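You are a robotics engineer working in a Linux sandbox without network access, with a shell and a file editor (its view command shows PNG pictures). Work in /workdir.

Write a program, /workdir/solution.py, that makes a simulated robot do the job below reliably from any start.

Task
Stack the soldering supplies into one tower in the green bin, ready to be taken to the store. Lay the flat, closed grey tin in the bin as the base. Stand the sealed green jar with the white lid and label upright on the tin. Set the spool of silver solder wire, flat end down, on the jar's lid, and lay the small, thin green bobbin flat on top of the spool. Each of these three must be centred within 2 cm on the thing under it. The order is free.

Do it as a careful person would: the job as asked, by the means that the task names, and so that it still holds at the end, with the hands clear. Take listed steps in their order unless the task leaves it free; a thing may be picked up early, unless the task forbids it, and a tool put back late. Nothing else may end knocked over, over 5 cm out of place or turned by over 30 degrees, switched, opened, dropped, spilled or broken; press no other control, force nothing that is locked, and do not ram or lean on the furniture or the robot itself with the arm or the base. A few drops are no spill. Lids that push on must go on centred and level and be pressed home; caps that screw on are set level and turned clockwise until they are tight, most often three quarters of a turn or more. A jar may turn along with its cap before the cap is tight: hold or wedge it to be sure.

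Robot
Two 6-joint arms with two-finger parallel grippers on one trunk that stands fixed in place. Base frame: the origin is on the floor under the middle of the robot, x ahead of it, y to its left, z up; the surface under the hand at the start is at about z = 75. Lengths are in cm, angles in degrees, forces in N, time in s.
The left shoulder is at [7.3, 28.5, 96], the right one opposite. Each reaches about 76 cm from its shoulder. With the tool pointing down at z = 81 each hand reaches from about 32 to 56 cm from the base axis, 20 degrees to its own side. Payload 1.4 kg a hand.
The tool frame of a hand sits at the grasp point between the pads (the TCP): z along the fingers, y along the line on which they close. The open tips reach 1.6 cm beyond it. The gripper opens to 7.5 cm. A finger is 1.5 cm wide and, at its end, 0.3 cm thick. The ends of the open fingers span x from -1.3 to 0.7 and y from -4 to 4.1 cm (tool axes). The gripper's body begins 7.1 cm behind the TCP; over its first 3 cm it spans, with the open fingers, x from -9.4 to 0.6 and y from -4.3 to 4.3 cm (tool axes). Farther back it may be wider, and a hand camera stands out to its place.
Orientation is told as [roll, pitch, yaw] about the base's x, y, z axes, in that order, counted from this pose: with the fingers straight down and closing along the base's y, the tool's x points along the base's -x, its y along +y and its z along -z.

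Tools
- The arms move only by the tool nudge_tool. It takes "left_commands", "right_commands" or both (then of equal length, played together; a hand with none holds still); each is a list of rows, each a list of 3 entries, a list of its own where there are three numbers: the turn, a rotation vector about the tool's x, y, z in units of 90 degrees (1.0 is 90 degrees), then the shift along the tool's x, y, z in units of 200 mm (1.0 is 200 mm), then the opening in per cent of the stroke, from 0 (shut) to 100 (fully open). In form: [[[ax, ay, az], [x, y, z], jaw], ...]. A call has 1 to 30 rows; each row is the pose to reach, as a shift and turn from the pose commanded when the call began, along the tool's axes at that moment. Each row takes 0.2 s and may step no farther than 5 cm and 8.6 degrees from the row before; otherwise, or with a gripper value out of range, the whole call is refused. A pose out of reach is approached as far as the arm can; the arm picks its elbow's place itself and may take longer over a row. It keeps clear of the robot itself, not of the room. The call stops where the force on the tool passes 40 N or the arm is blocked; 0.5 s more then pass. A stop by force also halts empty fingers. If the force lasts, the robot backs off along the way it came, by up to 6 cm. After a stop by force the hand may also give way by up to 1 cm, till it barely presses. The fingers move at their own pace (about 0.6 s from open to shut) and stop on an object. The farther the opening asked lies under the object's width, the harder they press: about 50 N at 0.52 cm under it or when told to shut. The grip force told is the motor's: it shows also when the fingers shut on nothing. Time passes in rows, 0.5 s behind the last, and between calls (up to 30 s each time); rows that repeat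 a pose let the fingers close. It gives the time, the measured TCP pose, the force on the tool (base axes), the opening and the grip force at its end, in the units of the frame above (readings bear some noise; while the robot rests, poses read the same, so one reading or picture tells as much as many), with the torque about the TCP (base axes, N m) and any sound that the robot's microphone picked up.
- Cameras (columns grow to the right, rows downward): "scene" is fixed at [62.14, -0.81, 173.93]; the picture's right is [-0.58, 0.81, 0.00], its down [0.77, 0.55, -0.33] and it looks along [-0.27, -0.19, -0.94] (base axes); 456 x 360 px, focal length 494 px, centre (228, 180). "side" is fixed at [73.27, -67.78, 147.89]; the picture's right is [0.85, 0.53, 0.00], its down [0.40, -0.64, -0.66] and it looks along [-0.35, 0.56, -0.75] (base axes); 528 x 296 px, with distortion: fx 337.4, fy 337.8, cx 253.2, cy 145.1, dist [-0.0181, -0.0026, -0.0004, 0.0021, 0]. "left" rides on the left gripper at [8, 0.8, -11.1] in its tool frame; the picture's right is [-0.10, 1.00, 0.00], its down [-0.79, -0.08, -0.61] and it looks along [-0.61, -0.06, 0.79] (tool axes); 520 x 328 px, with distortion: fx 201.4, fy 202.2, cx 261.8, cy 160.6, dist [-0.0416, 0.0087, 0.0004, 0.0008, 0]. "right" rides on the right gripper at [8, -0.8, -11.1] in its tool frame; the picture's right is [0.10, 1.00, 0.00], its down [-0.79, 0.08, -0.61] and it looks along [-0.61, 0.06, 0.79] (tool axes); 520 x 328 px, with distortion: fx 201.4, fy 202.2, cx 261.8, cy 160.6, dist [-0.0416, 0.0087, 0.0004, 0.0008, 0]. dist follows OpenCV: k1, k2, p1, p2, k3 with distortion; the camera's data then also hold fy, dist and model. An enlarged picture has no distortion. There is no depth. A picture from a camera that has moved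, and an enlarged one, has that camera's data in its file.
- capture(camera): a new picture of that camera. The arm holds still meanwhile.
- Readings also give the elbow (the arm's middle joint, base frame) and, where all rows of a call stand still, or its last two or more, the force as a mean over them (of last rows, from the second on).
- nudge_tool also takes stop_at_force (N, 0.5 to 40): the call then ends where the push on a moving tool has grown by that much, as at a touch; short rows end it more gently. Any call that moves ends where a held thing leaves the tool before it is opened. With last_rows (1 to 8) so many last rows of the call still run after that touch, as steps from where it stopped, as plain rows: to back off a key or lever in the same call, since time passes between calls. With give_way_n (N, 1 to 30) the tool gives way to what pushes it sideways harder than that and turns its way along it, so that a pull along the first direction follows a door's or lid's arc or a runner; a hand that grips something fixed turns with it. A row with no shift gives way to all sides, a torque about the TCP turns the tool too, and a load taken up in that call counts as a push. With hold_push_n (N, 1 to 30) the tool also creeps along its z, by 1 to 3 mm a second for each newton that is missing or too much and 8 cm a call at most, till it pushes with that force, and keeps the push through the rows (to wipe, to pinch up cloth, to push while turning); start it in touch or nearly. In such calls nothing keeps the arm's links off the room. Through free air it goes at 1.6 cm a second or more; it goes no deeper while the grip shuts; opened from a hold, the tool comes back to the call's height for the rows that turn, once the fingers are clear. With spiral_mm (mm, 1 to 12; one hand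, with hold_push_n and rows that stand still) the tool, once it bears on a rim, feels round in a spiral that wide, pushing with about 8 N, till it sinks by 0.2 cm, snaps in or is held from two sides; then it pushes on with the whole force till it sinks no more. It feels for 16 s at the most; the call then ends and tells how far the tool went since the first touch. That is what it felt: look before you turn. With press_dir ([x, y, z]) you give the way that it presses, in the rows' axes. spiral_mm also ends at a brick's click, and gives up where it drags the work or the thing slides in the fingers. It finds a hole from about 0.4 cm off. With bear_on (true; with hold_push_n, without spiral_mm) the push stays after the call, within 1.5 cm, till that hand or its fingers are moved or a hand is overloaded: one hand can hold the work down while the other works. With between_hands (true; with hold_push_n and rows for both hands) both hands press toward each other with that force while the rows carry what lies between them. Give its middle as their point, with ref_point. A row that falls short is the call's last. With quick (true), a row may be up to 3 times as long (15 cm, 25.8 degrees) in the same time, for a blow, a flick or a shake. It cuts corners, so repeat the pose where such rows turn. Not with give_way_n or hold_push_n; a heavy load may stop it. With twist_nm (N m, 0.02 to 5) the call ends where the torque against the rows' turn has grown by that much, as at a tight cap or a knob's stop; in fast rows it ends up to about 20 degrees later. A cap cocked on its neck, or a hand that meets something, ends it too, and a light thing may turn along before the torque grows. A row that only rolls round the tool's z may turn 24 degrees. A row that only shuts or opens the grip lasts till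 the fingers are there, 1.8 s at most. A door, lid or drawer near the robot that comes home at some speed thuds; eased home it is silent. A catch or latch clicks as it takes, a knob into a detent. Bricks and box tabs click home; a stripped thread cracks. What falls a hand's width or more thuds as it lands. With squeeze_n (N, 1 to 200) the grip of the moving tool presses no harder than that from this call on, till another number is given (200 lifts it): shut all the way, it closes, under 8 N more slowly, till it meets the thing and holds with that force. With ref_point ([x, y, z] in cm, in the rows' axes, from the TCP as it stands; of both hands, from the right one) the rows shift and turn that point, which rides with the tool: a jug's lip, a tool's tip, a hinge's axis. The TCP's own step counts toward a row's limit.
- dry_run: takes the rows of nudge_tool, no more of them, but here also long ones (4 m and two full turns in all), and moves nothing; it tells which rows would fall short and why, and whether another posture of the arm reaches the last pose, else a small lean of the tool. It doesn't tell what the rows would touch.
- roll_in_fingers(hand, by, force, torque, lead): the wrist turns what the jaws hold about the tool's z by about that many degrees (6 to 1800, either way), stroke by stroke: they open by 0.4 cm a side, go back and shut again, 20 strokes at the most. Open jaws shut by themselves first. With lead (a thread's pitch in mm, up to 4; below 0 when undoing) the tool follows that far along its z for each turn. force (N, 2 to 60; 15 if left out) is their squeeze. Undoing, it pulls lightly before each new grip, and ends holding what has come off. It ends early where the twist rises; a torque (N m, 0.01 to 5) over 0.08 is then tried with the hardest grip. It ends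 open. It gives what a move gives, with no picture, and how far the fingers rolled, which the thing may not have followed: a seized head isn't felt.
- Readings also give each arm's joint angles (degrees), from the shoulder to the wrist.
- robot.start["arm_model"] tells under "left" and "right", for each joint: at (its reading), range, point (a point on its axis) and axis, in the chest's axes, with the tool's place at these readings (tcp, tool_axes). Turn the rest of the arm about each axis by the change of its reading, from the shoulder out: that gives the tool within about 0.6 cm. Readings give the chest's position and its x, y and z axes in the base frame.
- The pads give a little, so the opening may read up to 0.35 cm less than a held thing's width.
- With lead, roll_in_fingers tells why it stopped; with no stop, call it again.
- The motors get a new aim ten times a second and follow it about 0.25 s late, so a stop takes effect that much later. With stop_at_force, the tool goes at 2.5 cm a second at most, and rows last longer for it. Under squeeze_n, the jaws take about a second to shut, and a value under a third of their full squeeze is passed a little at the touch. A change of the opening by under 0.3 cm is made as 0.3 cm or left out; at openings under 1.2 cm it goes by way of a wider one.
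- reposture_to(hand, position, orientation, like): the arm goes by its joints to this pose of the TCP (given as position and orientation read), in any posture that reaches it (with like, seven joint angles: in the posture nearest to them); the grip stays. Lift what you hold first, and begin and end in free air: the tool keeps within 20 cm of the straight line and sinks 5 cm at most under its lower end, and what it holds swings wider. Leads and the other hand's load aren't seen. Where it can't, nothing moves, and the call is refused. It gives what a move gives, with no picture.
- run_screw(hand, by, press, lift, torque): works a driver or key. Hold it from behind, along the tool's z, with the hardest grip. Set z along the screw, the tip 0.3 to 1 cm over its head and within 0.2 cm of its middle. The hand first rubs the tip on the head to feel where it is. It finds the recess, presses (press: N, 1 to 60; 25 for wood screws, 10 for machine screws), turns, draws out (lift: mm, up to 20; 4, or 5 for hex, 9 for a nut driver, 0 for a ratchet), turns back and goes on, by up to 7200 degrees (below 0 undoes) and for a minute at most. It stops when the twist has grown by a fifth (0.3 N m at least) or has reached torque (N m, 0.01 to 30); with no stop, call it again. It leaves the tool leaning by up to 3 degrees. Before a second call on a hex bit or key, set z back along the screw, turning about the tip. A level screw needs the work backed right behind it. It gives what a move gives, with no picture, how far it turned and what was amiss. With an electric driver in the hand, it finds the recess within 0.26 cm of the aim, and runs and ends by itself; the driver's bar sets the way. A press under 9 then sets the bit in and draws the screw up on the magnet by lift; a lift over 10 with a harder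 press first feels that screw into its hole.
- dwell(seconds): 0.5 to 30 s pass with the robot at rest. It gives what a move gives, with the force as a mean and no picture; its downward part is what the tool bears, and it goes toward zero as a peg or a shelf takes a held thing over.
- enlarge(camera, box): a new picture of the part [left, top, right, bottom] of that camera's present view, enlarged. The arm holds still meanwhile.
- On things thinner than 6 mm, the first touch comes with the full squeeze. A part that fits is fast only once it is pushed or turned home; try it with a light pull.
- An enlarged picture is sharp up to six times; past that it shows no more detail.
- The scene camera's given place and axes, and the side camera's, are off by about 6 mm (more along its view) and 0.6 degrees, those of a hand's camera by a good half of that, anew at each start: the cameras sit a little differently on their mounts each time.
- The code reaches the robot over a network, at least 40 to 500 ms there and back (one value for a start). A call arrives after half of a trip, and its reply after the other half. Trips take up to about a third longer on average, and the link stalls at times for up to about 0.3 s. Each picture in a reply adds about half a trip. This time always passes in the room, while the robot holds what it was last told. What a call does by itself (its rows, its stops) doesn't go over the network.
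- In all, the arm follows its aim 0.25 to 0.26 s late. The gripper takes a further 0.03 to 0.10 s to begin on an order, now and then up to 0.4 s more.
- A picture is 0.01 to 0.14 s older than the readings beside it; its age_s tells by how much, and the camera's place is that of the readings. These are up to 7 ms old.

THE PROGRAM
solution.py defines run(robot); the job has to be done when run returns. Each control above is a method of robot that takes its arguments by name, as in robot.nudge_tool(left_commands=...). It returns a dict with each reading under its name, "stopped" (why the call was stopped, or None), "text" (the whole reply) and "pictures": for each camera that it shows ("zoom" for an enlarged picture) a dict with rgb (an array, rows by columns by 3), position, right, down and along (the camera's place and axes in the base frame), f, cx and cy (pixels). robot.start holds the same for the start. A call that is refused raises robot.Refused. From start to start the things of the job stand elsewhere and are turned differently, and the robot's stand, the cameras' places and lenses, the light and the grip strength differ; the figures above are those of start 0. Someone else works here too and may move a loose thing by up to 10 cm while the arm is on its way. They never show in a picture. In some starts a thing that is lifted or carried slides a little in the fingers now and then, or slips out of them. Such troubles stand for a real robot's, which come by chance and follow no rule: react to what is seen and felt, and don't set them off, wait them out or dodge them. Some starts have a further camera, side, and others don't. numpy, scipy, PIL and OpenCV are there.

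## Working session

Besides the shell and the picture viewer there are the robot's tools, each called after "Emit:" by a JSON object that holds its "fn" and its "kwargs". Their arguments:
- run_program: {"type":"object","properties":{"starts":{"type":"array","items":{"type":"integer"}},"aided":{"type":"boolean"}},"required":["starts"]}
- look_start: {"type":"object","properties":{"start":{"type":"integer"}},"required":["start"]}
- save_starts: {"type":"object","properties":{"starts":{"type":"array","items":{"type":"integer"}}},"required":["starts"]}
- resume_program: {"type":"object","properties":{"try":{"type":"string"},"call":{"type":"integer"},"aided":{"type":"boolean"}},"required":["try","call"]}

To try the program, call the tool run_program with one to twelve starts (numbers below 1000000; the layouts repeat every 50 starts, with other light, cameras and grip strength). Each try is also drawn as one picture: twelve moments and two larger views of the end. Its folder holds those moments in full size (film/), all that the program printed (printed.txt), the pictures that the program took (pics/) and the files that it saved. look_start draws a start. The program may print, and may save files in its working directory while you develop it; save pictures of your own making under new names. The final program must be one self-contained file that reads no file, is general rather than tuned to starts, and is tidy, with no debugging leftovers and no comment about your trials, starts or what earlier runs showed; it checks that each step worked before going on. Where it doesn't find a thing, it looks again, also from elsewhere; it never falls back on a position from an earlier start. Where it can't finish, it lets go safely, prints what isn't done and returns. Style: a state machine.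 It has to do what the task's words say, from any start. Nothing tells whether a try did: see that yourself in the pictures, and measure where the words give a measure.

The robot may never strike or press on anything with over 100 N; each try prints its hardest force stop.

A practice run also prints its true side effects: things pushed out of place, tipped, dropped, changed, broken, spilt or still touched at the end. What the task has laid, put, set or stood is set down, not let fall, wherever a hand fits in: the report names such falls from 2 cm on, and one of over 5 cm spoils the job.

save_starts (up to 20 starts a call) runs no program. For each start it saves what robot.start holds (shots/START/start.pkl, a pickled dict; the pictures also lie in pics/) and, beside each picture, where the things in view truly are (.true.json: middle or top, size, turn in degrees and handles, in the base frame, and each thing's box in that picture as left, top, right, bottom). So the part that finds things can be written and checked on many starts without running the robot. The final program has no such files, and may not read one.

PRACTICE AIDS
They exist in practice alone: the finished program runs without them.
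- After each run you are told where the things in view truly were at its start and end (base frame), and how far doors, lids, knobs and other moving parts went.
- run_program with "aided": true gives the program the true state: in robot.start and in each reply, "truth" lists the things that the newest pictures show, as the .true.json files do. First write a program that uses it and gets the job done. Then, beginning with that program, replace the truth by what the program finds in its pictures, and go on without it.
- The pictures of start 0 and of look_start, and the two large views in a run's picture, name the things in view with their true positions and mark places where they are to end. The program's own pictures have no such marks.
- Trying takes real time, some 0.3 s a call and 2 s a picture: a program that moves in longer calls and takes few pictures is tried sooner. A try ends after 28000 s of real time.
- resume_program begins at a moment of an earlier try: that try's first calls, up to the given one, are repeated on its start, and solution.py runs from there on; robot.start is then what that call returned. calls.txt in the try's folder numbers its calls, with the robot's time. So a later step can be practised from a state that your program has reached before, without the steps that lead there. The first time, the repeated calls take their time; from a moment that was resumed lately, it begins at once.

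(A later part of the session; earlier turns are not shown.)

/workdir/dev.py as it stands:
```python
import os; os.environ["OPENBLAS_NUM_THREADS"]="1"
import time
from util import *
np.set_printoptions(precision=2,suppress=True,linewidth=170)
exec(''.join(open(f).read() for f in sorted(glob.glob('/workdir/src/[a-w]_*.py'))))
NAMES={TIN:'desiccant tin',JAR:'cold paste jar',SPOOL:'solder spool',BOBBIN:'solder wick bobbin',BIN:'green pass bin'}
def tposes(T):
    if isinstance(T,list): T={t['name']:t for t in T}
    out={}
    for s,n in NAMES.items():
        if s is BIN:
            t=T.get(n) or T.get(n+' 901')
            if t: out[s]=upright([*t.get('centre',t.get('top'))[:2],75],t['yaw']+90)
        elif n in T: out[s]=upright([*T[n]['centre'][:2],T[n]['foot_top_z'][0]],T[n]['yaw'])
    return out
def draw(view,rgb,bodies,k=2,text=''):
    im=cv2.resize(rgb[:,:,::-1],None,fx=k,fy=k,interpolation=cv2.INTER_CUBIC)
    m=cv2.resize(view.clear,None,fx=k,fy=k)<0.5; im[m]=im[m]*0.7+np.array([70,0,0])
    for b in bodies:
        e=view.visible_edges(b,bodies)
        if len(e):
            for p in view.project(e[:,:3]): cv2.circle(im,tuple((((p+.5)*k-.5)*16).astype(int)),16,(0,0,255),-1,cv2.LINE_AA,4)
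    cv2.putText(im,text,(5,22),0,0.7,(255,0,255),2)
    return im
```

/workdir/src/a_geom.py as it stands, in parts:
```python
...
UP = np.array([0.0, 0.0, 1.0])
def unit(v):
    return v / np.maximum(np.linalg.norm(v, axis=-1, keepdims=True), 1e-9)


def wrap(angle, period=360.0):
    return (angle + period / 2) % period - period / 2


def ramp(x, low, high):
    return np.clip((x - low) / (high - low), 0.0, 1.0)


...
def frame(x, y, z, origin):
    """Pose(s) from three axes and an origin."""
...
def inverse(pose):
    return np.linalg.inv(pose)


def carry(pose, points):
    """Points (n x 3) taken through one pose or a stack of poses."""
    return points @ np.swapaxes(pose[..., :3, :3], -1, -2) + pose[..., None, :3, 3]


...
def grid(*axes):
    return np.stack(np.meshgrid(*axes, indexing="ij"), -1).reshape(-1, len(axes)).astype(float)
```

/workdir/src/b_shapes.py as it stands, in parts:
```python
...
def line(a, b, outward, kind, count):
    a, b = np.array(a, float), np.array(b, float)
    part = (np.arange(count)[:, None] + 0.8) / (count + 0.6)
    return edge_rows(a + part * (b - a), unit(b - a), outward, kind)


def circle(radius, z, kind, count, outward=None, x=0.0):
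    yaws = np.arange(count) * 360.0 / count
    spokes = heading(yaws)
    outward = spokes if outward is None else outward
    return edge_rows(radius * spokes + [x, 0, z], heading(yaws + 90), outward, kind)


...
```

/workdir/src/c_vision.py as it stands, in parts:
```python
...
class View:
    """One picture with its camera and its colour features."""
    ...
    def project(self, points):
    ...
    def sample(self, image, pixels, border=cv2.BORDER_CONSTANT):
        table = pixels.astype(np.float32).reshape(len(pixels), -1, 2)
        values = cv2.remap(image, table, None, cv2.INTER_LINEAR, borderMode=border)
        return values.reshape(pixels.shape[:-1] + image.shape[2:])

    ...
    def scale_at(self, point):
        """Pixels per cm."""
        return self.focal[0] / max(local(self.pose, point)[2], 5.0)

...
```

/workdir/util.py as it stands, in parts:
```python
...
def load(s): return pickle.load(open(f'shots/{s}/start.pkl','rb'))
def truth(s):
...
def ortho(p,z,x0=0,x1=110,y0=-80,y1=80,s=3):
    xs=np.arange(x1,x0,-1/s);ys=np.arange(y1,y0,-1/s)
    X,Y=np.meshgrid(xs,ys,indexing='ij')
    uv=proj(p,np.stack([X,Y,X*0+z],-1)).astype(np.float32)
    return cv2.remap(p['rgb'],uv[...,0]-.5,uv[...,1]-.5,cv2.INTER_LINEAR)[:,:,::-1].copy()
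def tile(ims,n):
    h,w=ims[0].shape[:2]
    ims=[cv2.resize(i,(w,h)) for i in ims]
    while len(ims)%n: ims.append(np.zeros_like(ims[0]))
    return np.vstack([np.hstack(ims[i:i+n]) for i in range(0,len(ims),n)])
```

View /workdir/pics/a.png

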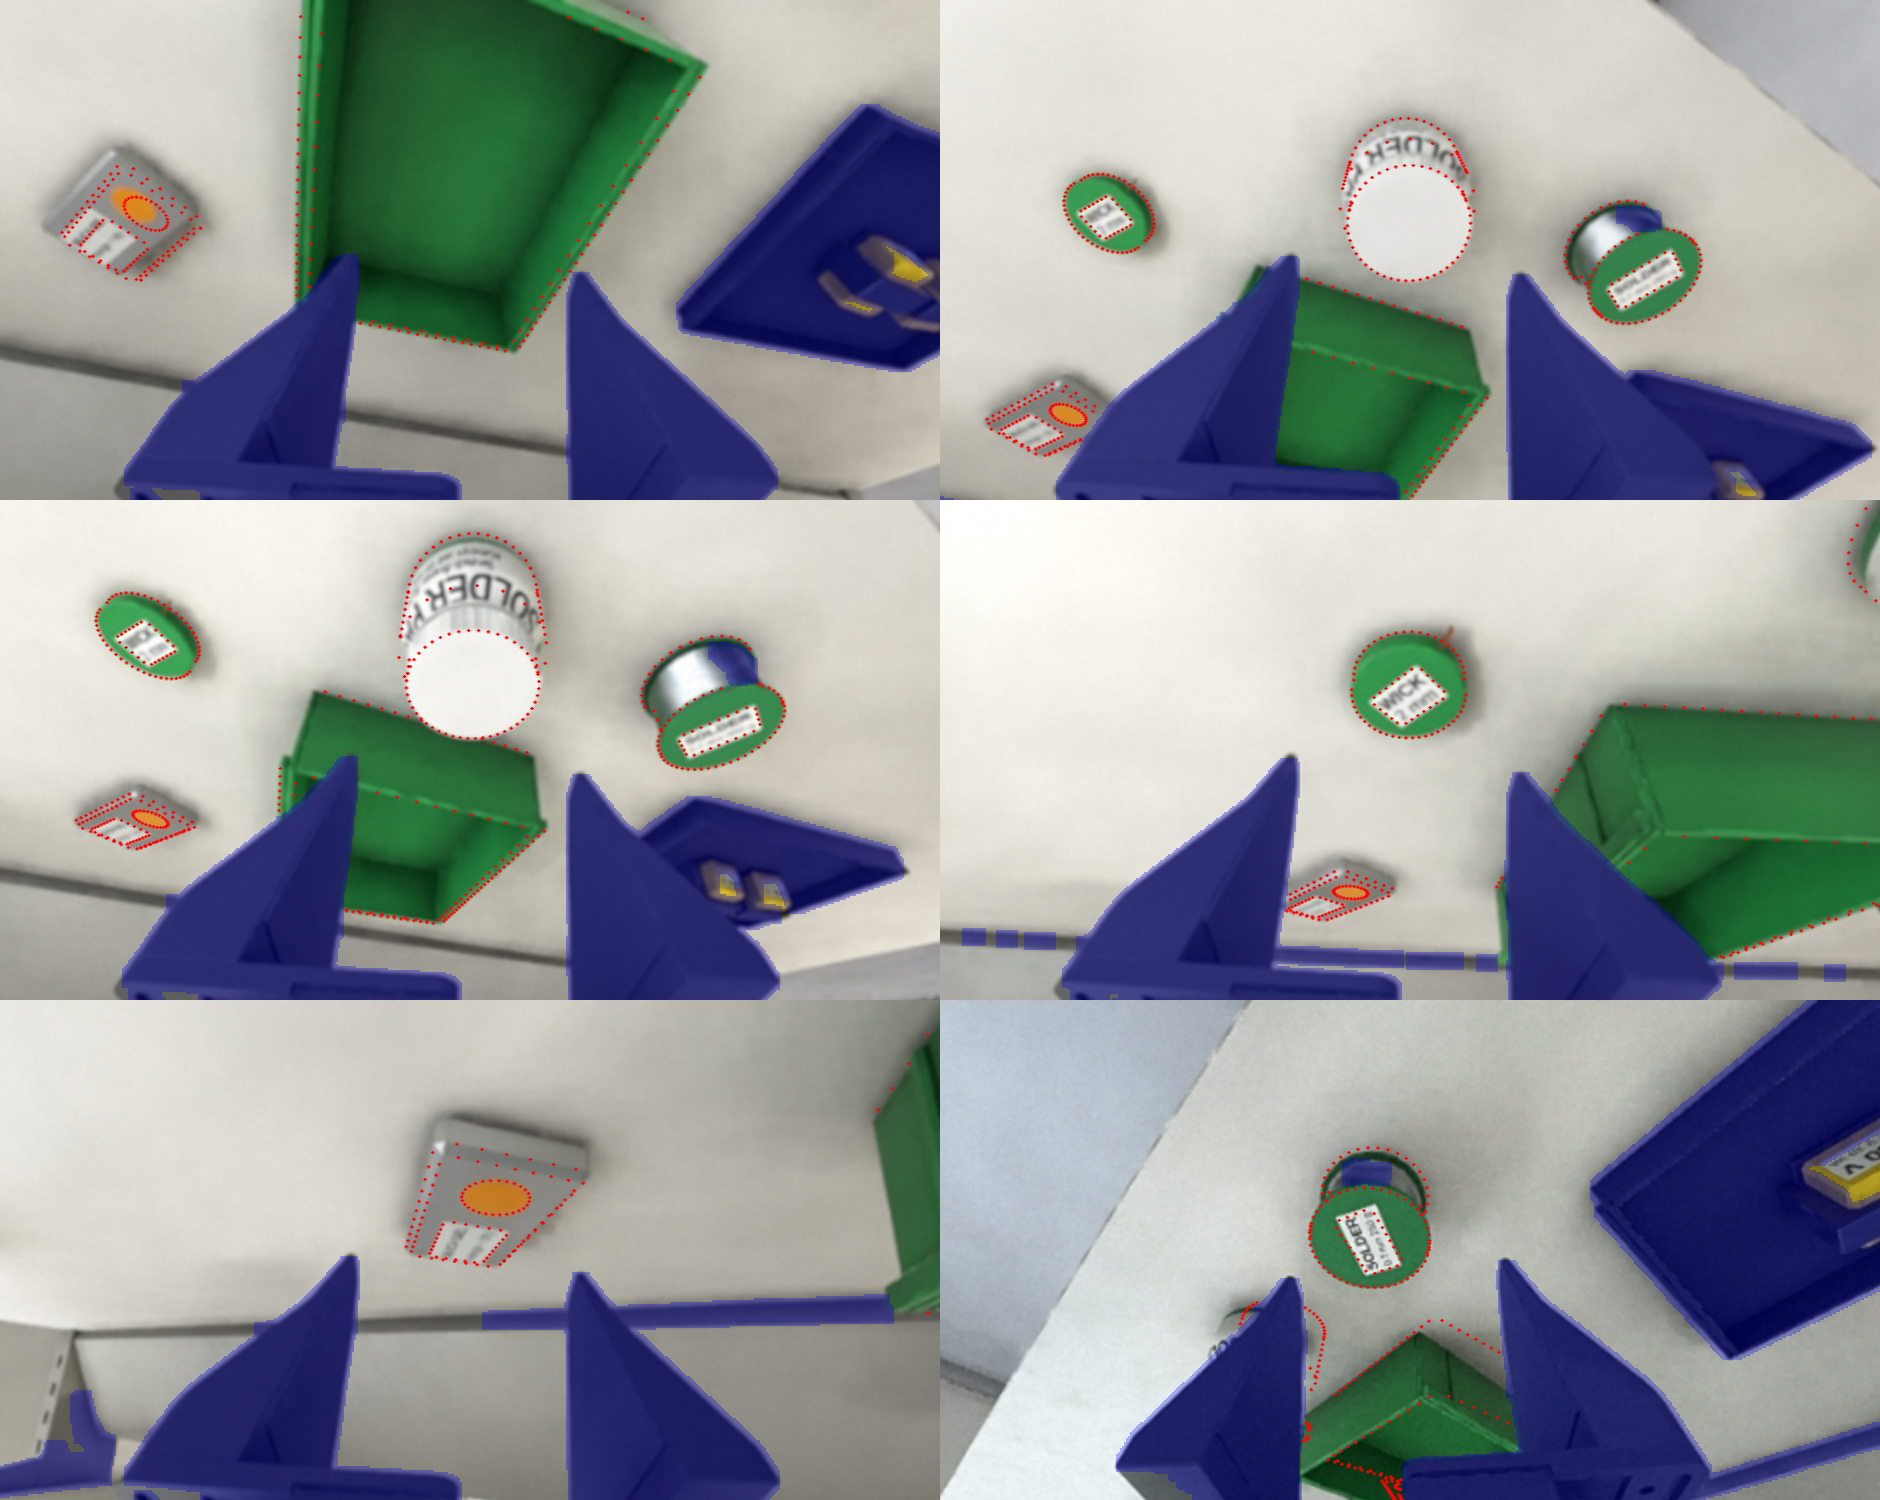

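```bash
cd /workdir; cat > t_fing.py <<'E'
from dev import *
DOWN=np.diag([-1.,1,-1])
def rpose(r,n):
    T=np.eye(4);T[:3,:3]=Rotation.from_euler('xyz',r[n+'_orientation'],degrees=True).as_matrix()@DOWN;T[:3,3]=r[n+'_position'];return T
ims=[]
for h in ('left','right'):
    M=[];C=[]
    for s in range(50):
        st=load(s);v=View(st['pictures'][h]);M.append((v.features['grey']<0.5)&(v.features['green']<.3));C.append(inverse(rpose(st,h))@v.pose)
    m=np.mean(M,0).astype(np.float32);v.pose=np.mean(C,0);print(v.pose[:3].round(3).tolist(),np.std(C,0)[:3,3])
    ims.append(cv2.resize(cv2.cvtColor((m*255).astype(np.uint8),cv2.COLOR_GRAY2BGR),None,fx=1.5,fy=1.5))
    for sg in (-1,1):
        o=[];i=[]
        zs=[1.4,1.0,0.5,0,-1,-2,-3,-4,-5,-6,-6.5,-7]
        for z in zs:
            ys=np.arange(9,3.6,-.01);val=v.sample(m,v.project(np.stack([ys*0+.65,sg*ys,ys*0+z],-1)));lv=(np.percentile(val,10)+1)/2;o.append(ys[np.argmax(val>lv)])
            xs=np.arange(-9,.7,.01);val=v.sample(m,v.project(np.stack([xs,xs*0+sg*3.75,xs*0+z],-1)));k=np.where(val<.55)[0];i.append(xs[k[-1]] if len(k) else np.nan)
        print(h,sg,'outer y',np.array(o),'\n   inner x',np.array(i))
L=pickle.load(open('runs/005_start4/log.pkl','rb'))
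# stereo over openings
for sg in (-1,1):
  for phi in (32,34,37,40,44,48,52,56):
    U=[];W=[]
    for l in L[:3]:
        v=View(l['pic']);v.pose=inverse(l['pose'])@v.pose;d=np.array([-np.sin(np.radians(phi)),0,np.cos(np.radians(phi))])
        u=sg*np.arange(0,1.1,.0005)+.06;g=v.sample(v.rgb[:,:,1].copy(),v.project(v.eye+d+u[:,None]*[0,1,0]));gr=v.sample(v.features['green'],v.project(v.eye+d+u[:,None]*[0,1,0]))
        k=(g<.6)&(gr<.4);a=np.argmax(k);b=a+np.argmin(k[a:]);U.append((u[a],u[b]));W.append(sg*l['w']/2)
    U=np.array(U);out=[]
    for j in (0,1):
        rho=np.polyfit(U[:,j],W,1)[0];out.append(v.eye+rho*(d+U[0,j]*np.array([0,1,0])))
    if sg<0: print(phi,out)
ims.append(cv2.resize(load(0)['pictures']['right']['rgb'][100:328,70:432,::-1],(780,492),interpolation=cv2.INTER_CUBIC))
ims.append(cv2.resize(load(5)['pictures']['side']['rgb'][0:200,160:477,::-1],(780,492),interpolation=cv2.INTER_CUBIC))
v=View(load(5)['pictures']['side']);T=rpose(load(5),'left');ims[-1]=(255*(ims[-1]/255)**.55).astype(np.uint8)
for p in v.project(carry(T,grid(np.arange(-16,11,2),[0],np.arange(-28,3,2)))): cv2.circle(ims[-1],tuple(((p+.5-[160,0])*492/200).astype(int)),1,(0,0,255),-1)
cv2.imwrite('pics/a.png',tile(ims,2))
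E
python3 t_fing.py | sed 's/  */ /g'
```

```text
[[-0.098, -0.787, -0.609, 8.128], [0.995, -0.077, -0.06, 0.839], [-0.0, -0.612, 0.791, -11.012]] [0.02 0.02 0.02]
left -1 outer y [9. 4.08 4.19 4.25 4.45 4.82 5.29 5.7 6.11 6.13 5.62 4.89] 
 inner x [ 0.69 -0.62 -1.01 -1.41 -2.12 -2.86 -3.53 -4.51 nan nan nan nan]
left 1 outer y [9. 4.05 4.14 4.25 4.43 4.81 5.43 5.68 6.18 6.17 6.11 6.03] 
 inner x [ 0.69 0.69 -1.32 -1.94 -2.52 -3.19 -3.81 nan nan nan nan nan]
[[0.097, -0.787, -0.609, 8.185], [0.995, 0.077, 0.06, -0.695], [-0.0, -0.612, 0.791, -11.091]] [0.02 0.02 0.02]
right -1 outer y [9. 3.97 4.12 4.21 4.41 4.74 5.32 5.79 5.99 6.04 6.04 5.9 ] 
 inner x [ 0.69 -0.75 -1.14 -1.6 -2.5 -2.96 -3.59 nan nan nan nan nan]
right 1 outer y [9. 4.28 4.36 4.45 4.64 5.01 5.43 5.86 6.3 6.43 6. 5.33] 
 inner x [ 0.69 0.69 -0.32 -0.78 -1.57 -2.25 -3.04 -3.81 nan nan nan nan]
32 [array([ 0.68, -3.7 , 0.92]), array([ 1.42, -4.13, -0.25])]
34 [array([ 0.18, -3.7 , 0.79]), array([ 1.41, -4.28, -1.03])]
37 [array([-0.36, -3.71, 0.25]), array([ 1.42, -4.53, -2.1 ])]
40 [array([-0.89, -3.7 , -0.27]), array([ 1.41, -4.91, -3.02])]
44 [array([-1.6 , -3.74, -0.96]), array([ 1.4 , -5.36, -4.06])]
48 [array([-2.19, -3.78, -1.75]), array([ 1.42, -5.75, -5. ])]
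52 [array([-2.82, -3.8 , -2.5 ]), array([ 1.39, -6.02, -5.79])]
56 [array([-3.46, -3.83, -3.24]), array([ 1.28, -6.11, -6.43])]
```

View /workdir/pics/a.png

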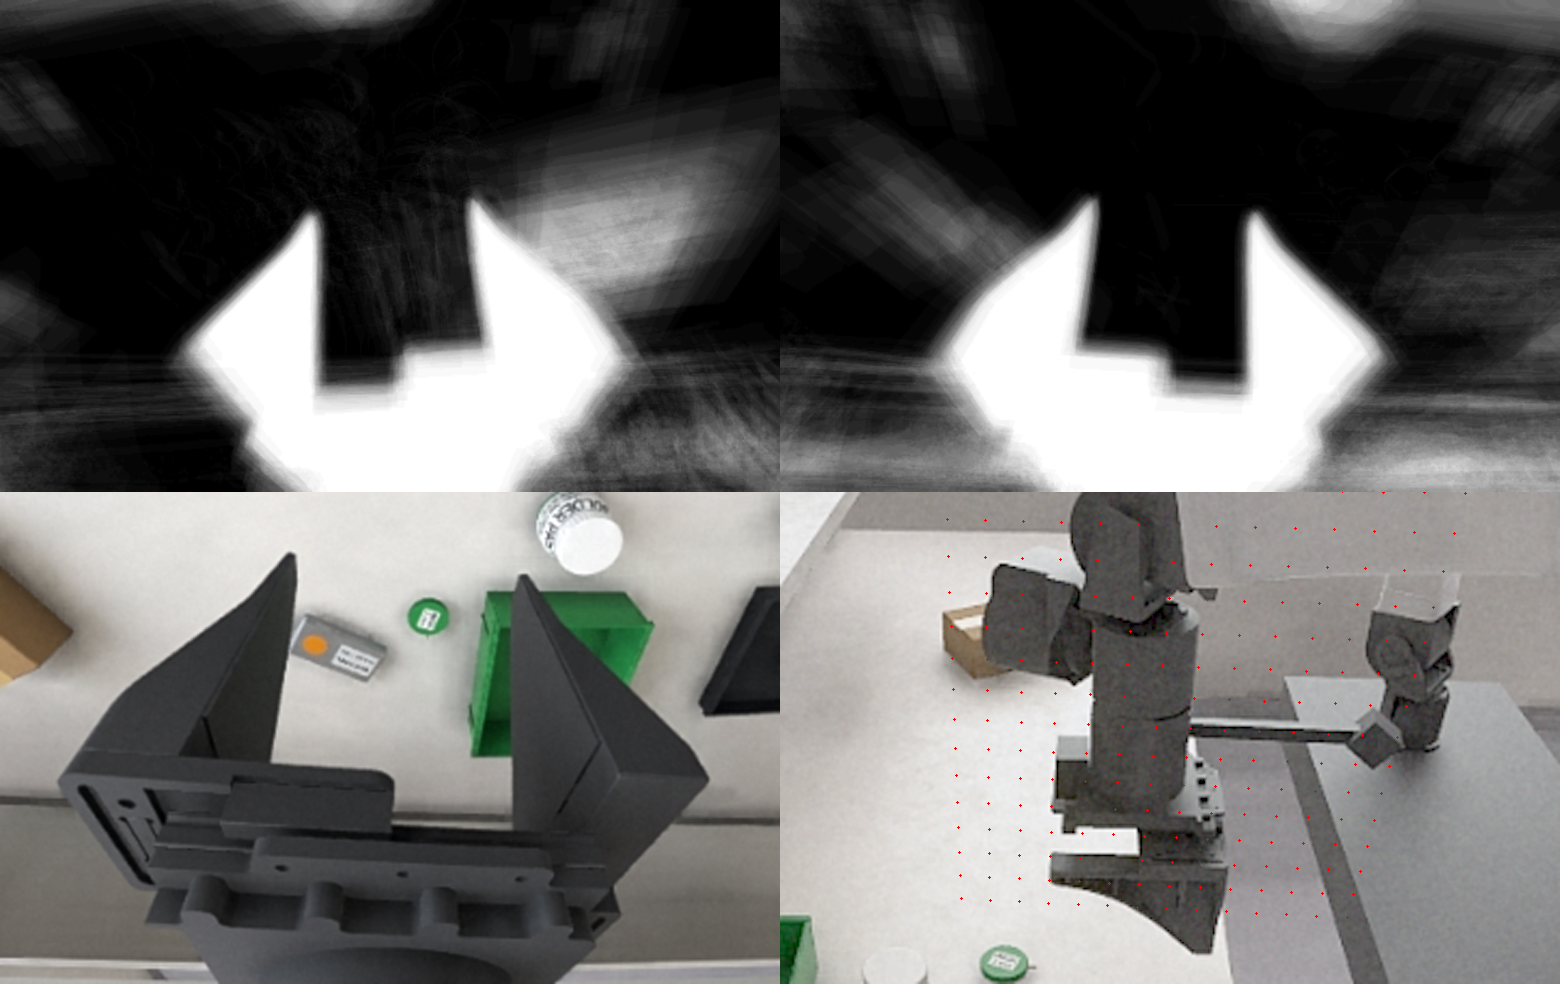

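```bash
cd /workdir; cat > src/d_arm.py <<'E'


# ---------------------------------------------------------------------------
# The arms: kinematics and outer shape
# ---------------------------------------------------------------------------

STROKE = 7.5
SHOULDER_OFFSET, UPPER_ARM, FOREARM, FOREARM_BEND = 2.0, 26.4, 25.22, 13.76
WRIST_LINK, WRIST_IN_TOOL = 7.4, np.array([-4.4, 0.0, -16.63])
LONGEST_STRETCH = 50.7
FINGER_TIP = np.array([[0.65, 1.6], [-0.45, 1.55]])  # its two corners: tool x, z

# Spheres that stand for a finger: tool x, distance outside its pad, tool z, radius.
FINGER_SPHERES = np.array([
    [0.45, 0.15, 1.4, 0.2], [-0.35, 0.15, 1.35, 0.2], [0.35, 0.2, 0.6, 0.3], [-1.0, 0.2, 0.6, 0.3],
    [0.3, 0.3, -0.3, 0.4], [-1.8, 0.3, -0.3, 0.4], [0.2, 0.4, -1.3, 0.5], [-1.2, 0.4, -1.3, 0.5],
    [-2.6, 0.4, -1.3, 0.5], [0.0, 0.6, -2.4, 0.75], [-1.7, 0.6, -2.4, 0.7], [-3.3, 0.6, -2.4, 0.7],
    [-0.2, 0.9, -3.7, 1.05], [-2.4, 0.9, -3.7, 1.0], [-4.6, 0.9, -3.7, 1.0], [-0.4, 1.2, -5.4, 1.4],
    [-3.0, 1.2, -5.4, 1.3], [-5.5, 1.2, -5.4, 1.3], [-7.9, 1.2, -5.6, 1.3]])
# Spheres for the gripper's body and the camera on its stalk (left hand): tool x, y, z, radius.
PALM_SPHERES = np.vstack([
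    grid([-8.2, -5.7, -3.1, -0.6], [-3.1, 0, 3.1], [-8.4], [1.7]), grid([-2.4, -0.4], [-2, 0, 2], [-6.5], [1.0]),
    grid([-4.4], [0], [-12, -15, -18], [3.2]), grid([0.5, 2, 3.5, 5, 6.5], [0.6], [-12.2], [0.9]),
    [[-8.0, 0, -11, 2.0], [8.7, 0.85, -12.0, 1.8]]])
# Spheres for the wrist's motors: outward, sideways, along the link from the wrist's middle, radius.
WRIST_SPHERES = np.vstack([grid([5.5, 8.2], [-1.2, 1.2], [-1.3, 1.3], [2.1]), [[3.0, 0, -4.5, 2.6], [0, 0, -7.4, 4.2]]])


def tip_depth(lean):
    """How far the fingertips reach below the TCP."""
    lean = np.radians(np.asarray(lean))[..., None]
    return (FINGER_TIP[:, 0] * np.sin(lean) + FINGER_TIP[:, 1] * np.cos(lean)).max(-1)


def dot(a, b):
    return (a * b).sum(-1)


class Posture:
    """The joints of an arm for a stack of tool poses."""

    def __init__(self, base, poses):
        self.poses = poses
        x, z = poses[:, :3, 0], poses[:, :3, 2]
        self.wrist = carry(poses, WRIST_IN_TOOL[None])[:, 0]
        out = unit((self.wrist - base) * [1, 1, 0])
        self.hinge = np.cross(UP, out)
        self.link = unit(z - dot(z, self.hinge)[:, None] * self.hinge)
        self.knuckle = np.cross(self.link, self.hinge)
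        self.cuff = self.wrist - WRIST_LINK * self.link
        self.base, self.shoulder = base, base + SHOULDER_OFFSET * out
        span = self.cuff - self.shoulder
        self.stretch = np.linalg.norm(span, axis=1)

        def corner(a, b, opposite):
            return np.degrees(np.arccos(np.clip((a * a + b * b - opposite ** 2) / (2 * a * b), -1, 1)))

        def pitch(v):
            return np.degrees(np.arctan2(dot(v, out), v[:, 2]))

        lift = pitch(span) - corner(UPPER_ARM, self.stretch, FOREARM)
        bend = 180 - corner(UPPER_ARM, FOREARM, self.stretch) + FOREARM_BEND
        nod = wrap(pitch(self.link) - lift - bend)
        swing = np.degrees(np.arcsin(np.clip(dot(z, self.hinge), -1, 1)))
        self.roll = np.degrees(np.arctan2(dot(np.cross(x, -self.knuckle), z), dot(x, -self.knuckle)))
        lift_rad = np.radians(lift)[:, None]
        self.elbow = self.shoulder + UPPER_ARM * (np.sin(lift_rad) * out + np.cos(lift_rad) * UP)
        self.spare_angle = np.min([lift + 40, 118 - lift, 170 - bend, 88 - abs(nod), 80 - abs(swing),
                                   118 - abs(self.roll)], axis=0)

    @property
    def spare(self):
        """How far inside its reach the arm is (about cm; below zero it cannot get there)."""
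        return np.minimum(LONGEST_STRETCH - self.stretch, (self.spare_angle - 3) / 4)

    def spheres(self, side, opening):
        """Centres (poses x spheres x 3) and radii; the fingers' spheres come first."""
        finger = FINGER_SPHERES + [0, opening / 2, 0, 0]
        hand = np.vstack([finger, finger * [1, -1, 1, 1], PALM_SPHERES * [1, side, 1, 1]])
        wrist = carry(frame(self.knuckle, self.hinge, self.link, self.wrist), WRIST_SPHERES[:, :3])
        part = np.linspace(0, 0.8, 5)[:, None]
        links = [a[:, None] + part * (b - a)[:, None] for a, b in ((self.elbow, self.cuff), (self.elbow, self.shoulder))]
        centres = np.concatenate([carry(self.poses, hand[:, :3]), wrist, links[0], links[1][:, 1:4]], axis=1)
        return centres, np.r_[hand[:, 3], WRIST_SPHERES[:, 3], 7.0, 7.0, 6.2, 5.4, 4.6, 4.5, 4.5, 4.5]

    def jacobian(self):
        """Shift and turn of the first tool pose for a turn of each joint."""
        tcp = self.poses[0, :3, 3]
        axes = np.array([UP, self.hinge[0], self.hinge[0], self.hinge[0], self.knuckle[0], self.poses[0, :3, 2]])
        points = np.array([self.base, self.shoulder[0], self.elbow[0], self.cuff[0], self.wrist[0], self.wrist[0]])
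        return np.hstack([np.cross(axes, tcp - points), axes]).T
E
cat > t_env.py <<'E'
from dev import *
L=pickle.load(open('runs/005_start4/log.pkl','rb'));ims=[]
for l in [l for l in L if l['cam']=='side'][1:4]+[l for l in L if l['cam']=='scene'][3:4]:
    v=View(l['pic']);im=cv2.resize(l['pic']['rgb'][:,:,::-1],None,fx=1.5,fy=1.5)
    c,r=Posture(np.array([6,-30,96.]),l['pose'][None]).spheres(-1,7.5)
    for p,q in zip(c[0],r): cv2.circle(im,tuple((v.project(p[None])[0]*1.5).astype(int)),int(q*v.scale_at(p)*1.5),(0,255,255),1)
    w=im.shape[1]//2;ims.append(im[-444:,w-222:w+222])
for s,c,z in ((10,'scene',90),(20,'scene',90),(22,'scene',90),(7,'side',90)):
    im=ortho(load(s)['pictures'][c],z,-50,50,-50,50,4.44)
    for x in range(-20,30,10): r=int((50-x)*4.44); cv2.line(im,(0,r),(444,r),(0,0,255),1); cv2.putText(im,str(x),(0,r),0,0.4,(255,255,0))
    ims.append(im)
cv2.imwrite('pics/a.png',tile(ims,4))
for l in L[::9]:
    p=Posture(np.array([6,-30 if l['hand']=='right' else 30,96.]),l['pose'][None]);print(l['q'],p.roll,p.spare_angle)
# bench edge per camera
E={}
for s in range(50):
    st=load(s);out=[]
    for c in ('scene','side','left','right'):
        v=View(st['pictures'][c]);xs=np.arange(4,40,.25);P=grid(xs,np.arange(-60,60,1.),[75]).reshape(len(xs),-1,3)
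        a,b=v.project(P+[.6,0,0]),v.project(P-[.6,0,0])
        ok=v.sample(v.clear,a)*v.sample(v.clear,b)*v.sample(v.features['pale'],a)*v.sample(v.features['pale'],b)>.9
        d=(np.log(v.sample(v.rgb,a)+.05)-np.log(v.sample(v.rgb,b)+.05))
        sc=(ok*ramp(d[...,0]-d[...,2],.02,.07)).sum(1);sc=np.convolve(sc,np.ones(3)/3,'same');out+=[xs[sc.argmax()],sc.max()]
    T=truth(s);E[s]=out
    print(s,T['pin headers box']['centre'][0] if 'pin headers box' in T else '?',' '.join('%.1f(%d)'%(out[i],out[i+1]) for i in (0,2,4,6)),end=' | ' if s%2==0 else '\n')
pickle.dump(E,open('edge.pkl','wb'))
E
python3 t_env.py
```

```text
[-19.3, 23.0, 0.0, 99.5, 57.6, 90.1, -19.0] [18.93] [30.51]
[-1.9, 27.8, 0.0, 102.3, 49.7, 89.9, 43.6] [-43.6] [38.29]
[10.5, 23.9, 0.0, 109.3, 47.2, 89.8, -78.8] [78.81] [39.19]
[17.6, 30.3, 0.0, 82.3, 43.2, 90.7, 2.2] [-2.14] [44.87]
[42.6, 45.0, 0.0, 56.4, 53.7, 91.1, 2.7] [2.77] [34.31]
0 ? 25.5(30) 25.5(89) 25.5(50) 25.5(46) | 1 50.0 25.0(62) 25.2(75) 25.5(29) 24.5(43)
2 ? 24.0(47) 23.5(33) 24.5(42) 25.5(10) | 3 50.0 25.5(66) 26.0(37) 25.0(39) 23.5(17)
4 ? 24.8(59) 24.8(72) 25.2(33) 24.2(73) | 5 50.0 25.5(58) 24.8(22) 25.2(48) 24.5(18)
6 50.0 24.0(51) 24.2(54) 25.5(36) 24.2(46) | 7 55.0 28.5(55) 30.0(62) 29.5(55) 29.0(20)
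8 45.0 20.5(49) 18.0(62) 21.8(15) 20.0(21) | 9 50.0 24.0(60) 24.5(49) 25.2(66) 23.5(15)
10 50.0 25.0(71) 24.2(30) 24.0(31) 23.8(38) | 11 45.0 20.0(57) 20.5(75) 21.5(62) 39.5(0)
12 ? 20.5(59) 20.0(66) 35.8(4) 20.5(43) | 13 ? 29.0(46) 28.2(46) 30.2(41) 29.2(50)
14 50.0 24.8(80) 25.2(40) 25.5(65) 22.8(18) | 15 50.0 24.5(56) 25.2(47) 25.0(32) 23.0(20)
16 ? 30.0(60) 30.5(68) 29.8(26) 28.5(44) | 17 50.0 25.8(68) 25.0(40) 23.0(9) 24.8(33)
18 45.0 19.2(81) 20.2(5) 20.8(33) 21.8(15) | 19 40.0 14.2(32) 16.5(19) 13.2(2) 39.5(1)
20 ? 29.8(65) 30.0(26) 30.0(17) 29.2(40) | 21 55.0 29.2(41) 30.2(52) 30.2(44) 29.2(32)
22 50.0 24.2(76) 26.0(54) 26.0(39) 24.8(36) | 23 50.0 24.8(36) 23.8(80) 24.0(56) 23.8(41)
24 ? 26.5(58) 24.5(45) 24.2(26) 25.8(50) | 25 45.0 20.5(32) 20.8(54) 35.5(2) 20.2(13)
26 50.0 24.8(67) 24.8(47) 27.8(7) 23.5(41) | 27 50.0 24.8(89) 24.5(74) 23.5(23) 26.0(51)
28 45.0 19.8(55) 20.5(70) 21.0(11) 19.5(9) | 29 50.0 25.5(44) 24.8(34) 24.0(59) 24.0(34)
30 50.0 26.0(59) 25.2(55) 24.5(11) 25.5(37) | 31 50.0 24.2(61) 25.0(30) 24.0(41) 25.5(47)
32 50.0 25.5(53) 25.0(29) 27.5(10) 24.2(28) | 33 50.0 25.5(57) 25.0(23) 24.8(32) 24.2(37)
34 ? 31.2(28) 30.2(54) 29.5(37) 28.2(40) | 35 55.0 30.2(58) 29.5(45) 29.5(45) 27.5(23)
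36 45.0 20.0(46) 19.0(4) 23.0(8) 22.0(13) | 37 55.0 29.5(51) 30.8(36) 30.0(51) 30.8(9)
38 50.0 24.5(43) 25.0(43) 25.2(20) 23.8(32) | 39 ? 29.5(58) 30.5(22) 29.2(68) 28.5(18)
40 50.0 25.2(47) 25.0(48) 25.2(37) 25.2(16) | 41 ? 29.5(65) 29.2(46) 29.5(63) 30.8(17)
42 ? 30.2(81) 29.0(32) 29.2(49) 27.5(23) | 43 ? 19.8(57) 20.0(65) 20.0(48) 33.8(2)
44 50.0 25.5(56) 24.5(29) 26.5(26) 25.0(11) | 45 45.0 19.2(97) 19.8(66) 21.0(21) 21.8(15)
46 ? 25.0(33) 25.5(33) 22.8(15) 23.2(15) | 47 50.0 24.0(79) 25.8(52) 24.5(18) 24.0(42)
48 55.0 31.0(41) 30.2(46) 29.8(38) 27.8(37) | 49 50.0 24.8(48) 23.8(49) 26.8(4) 27.5(6)
```

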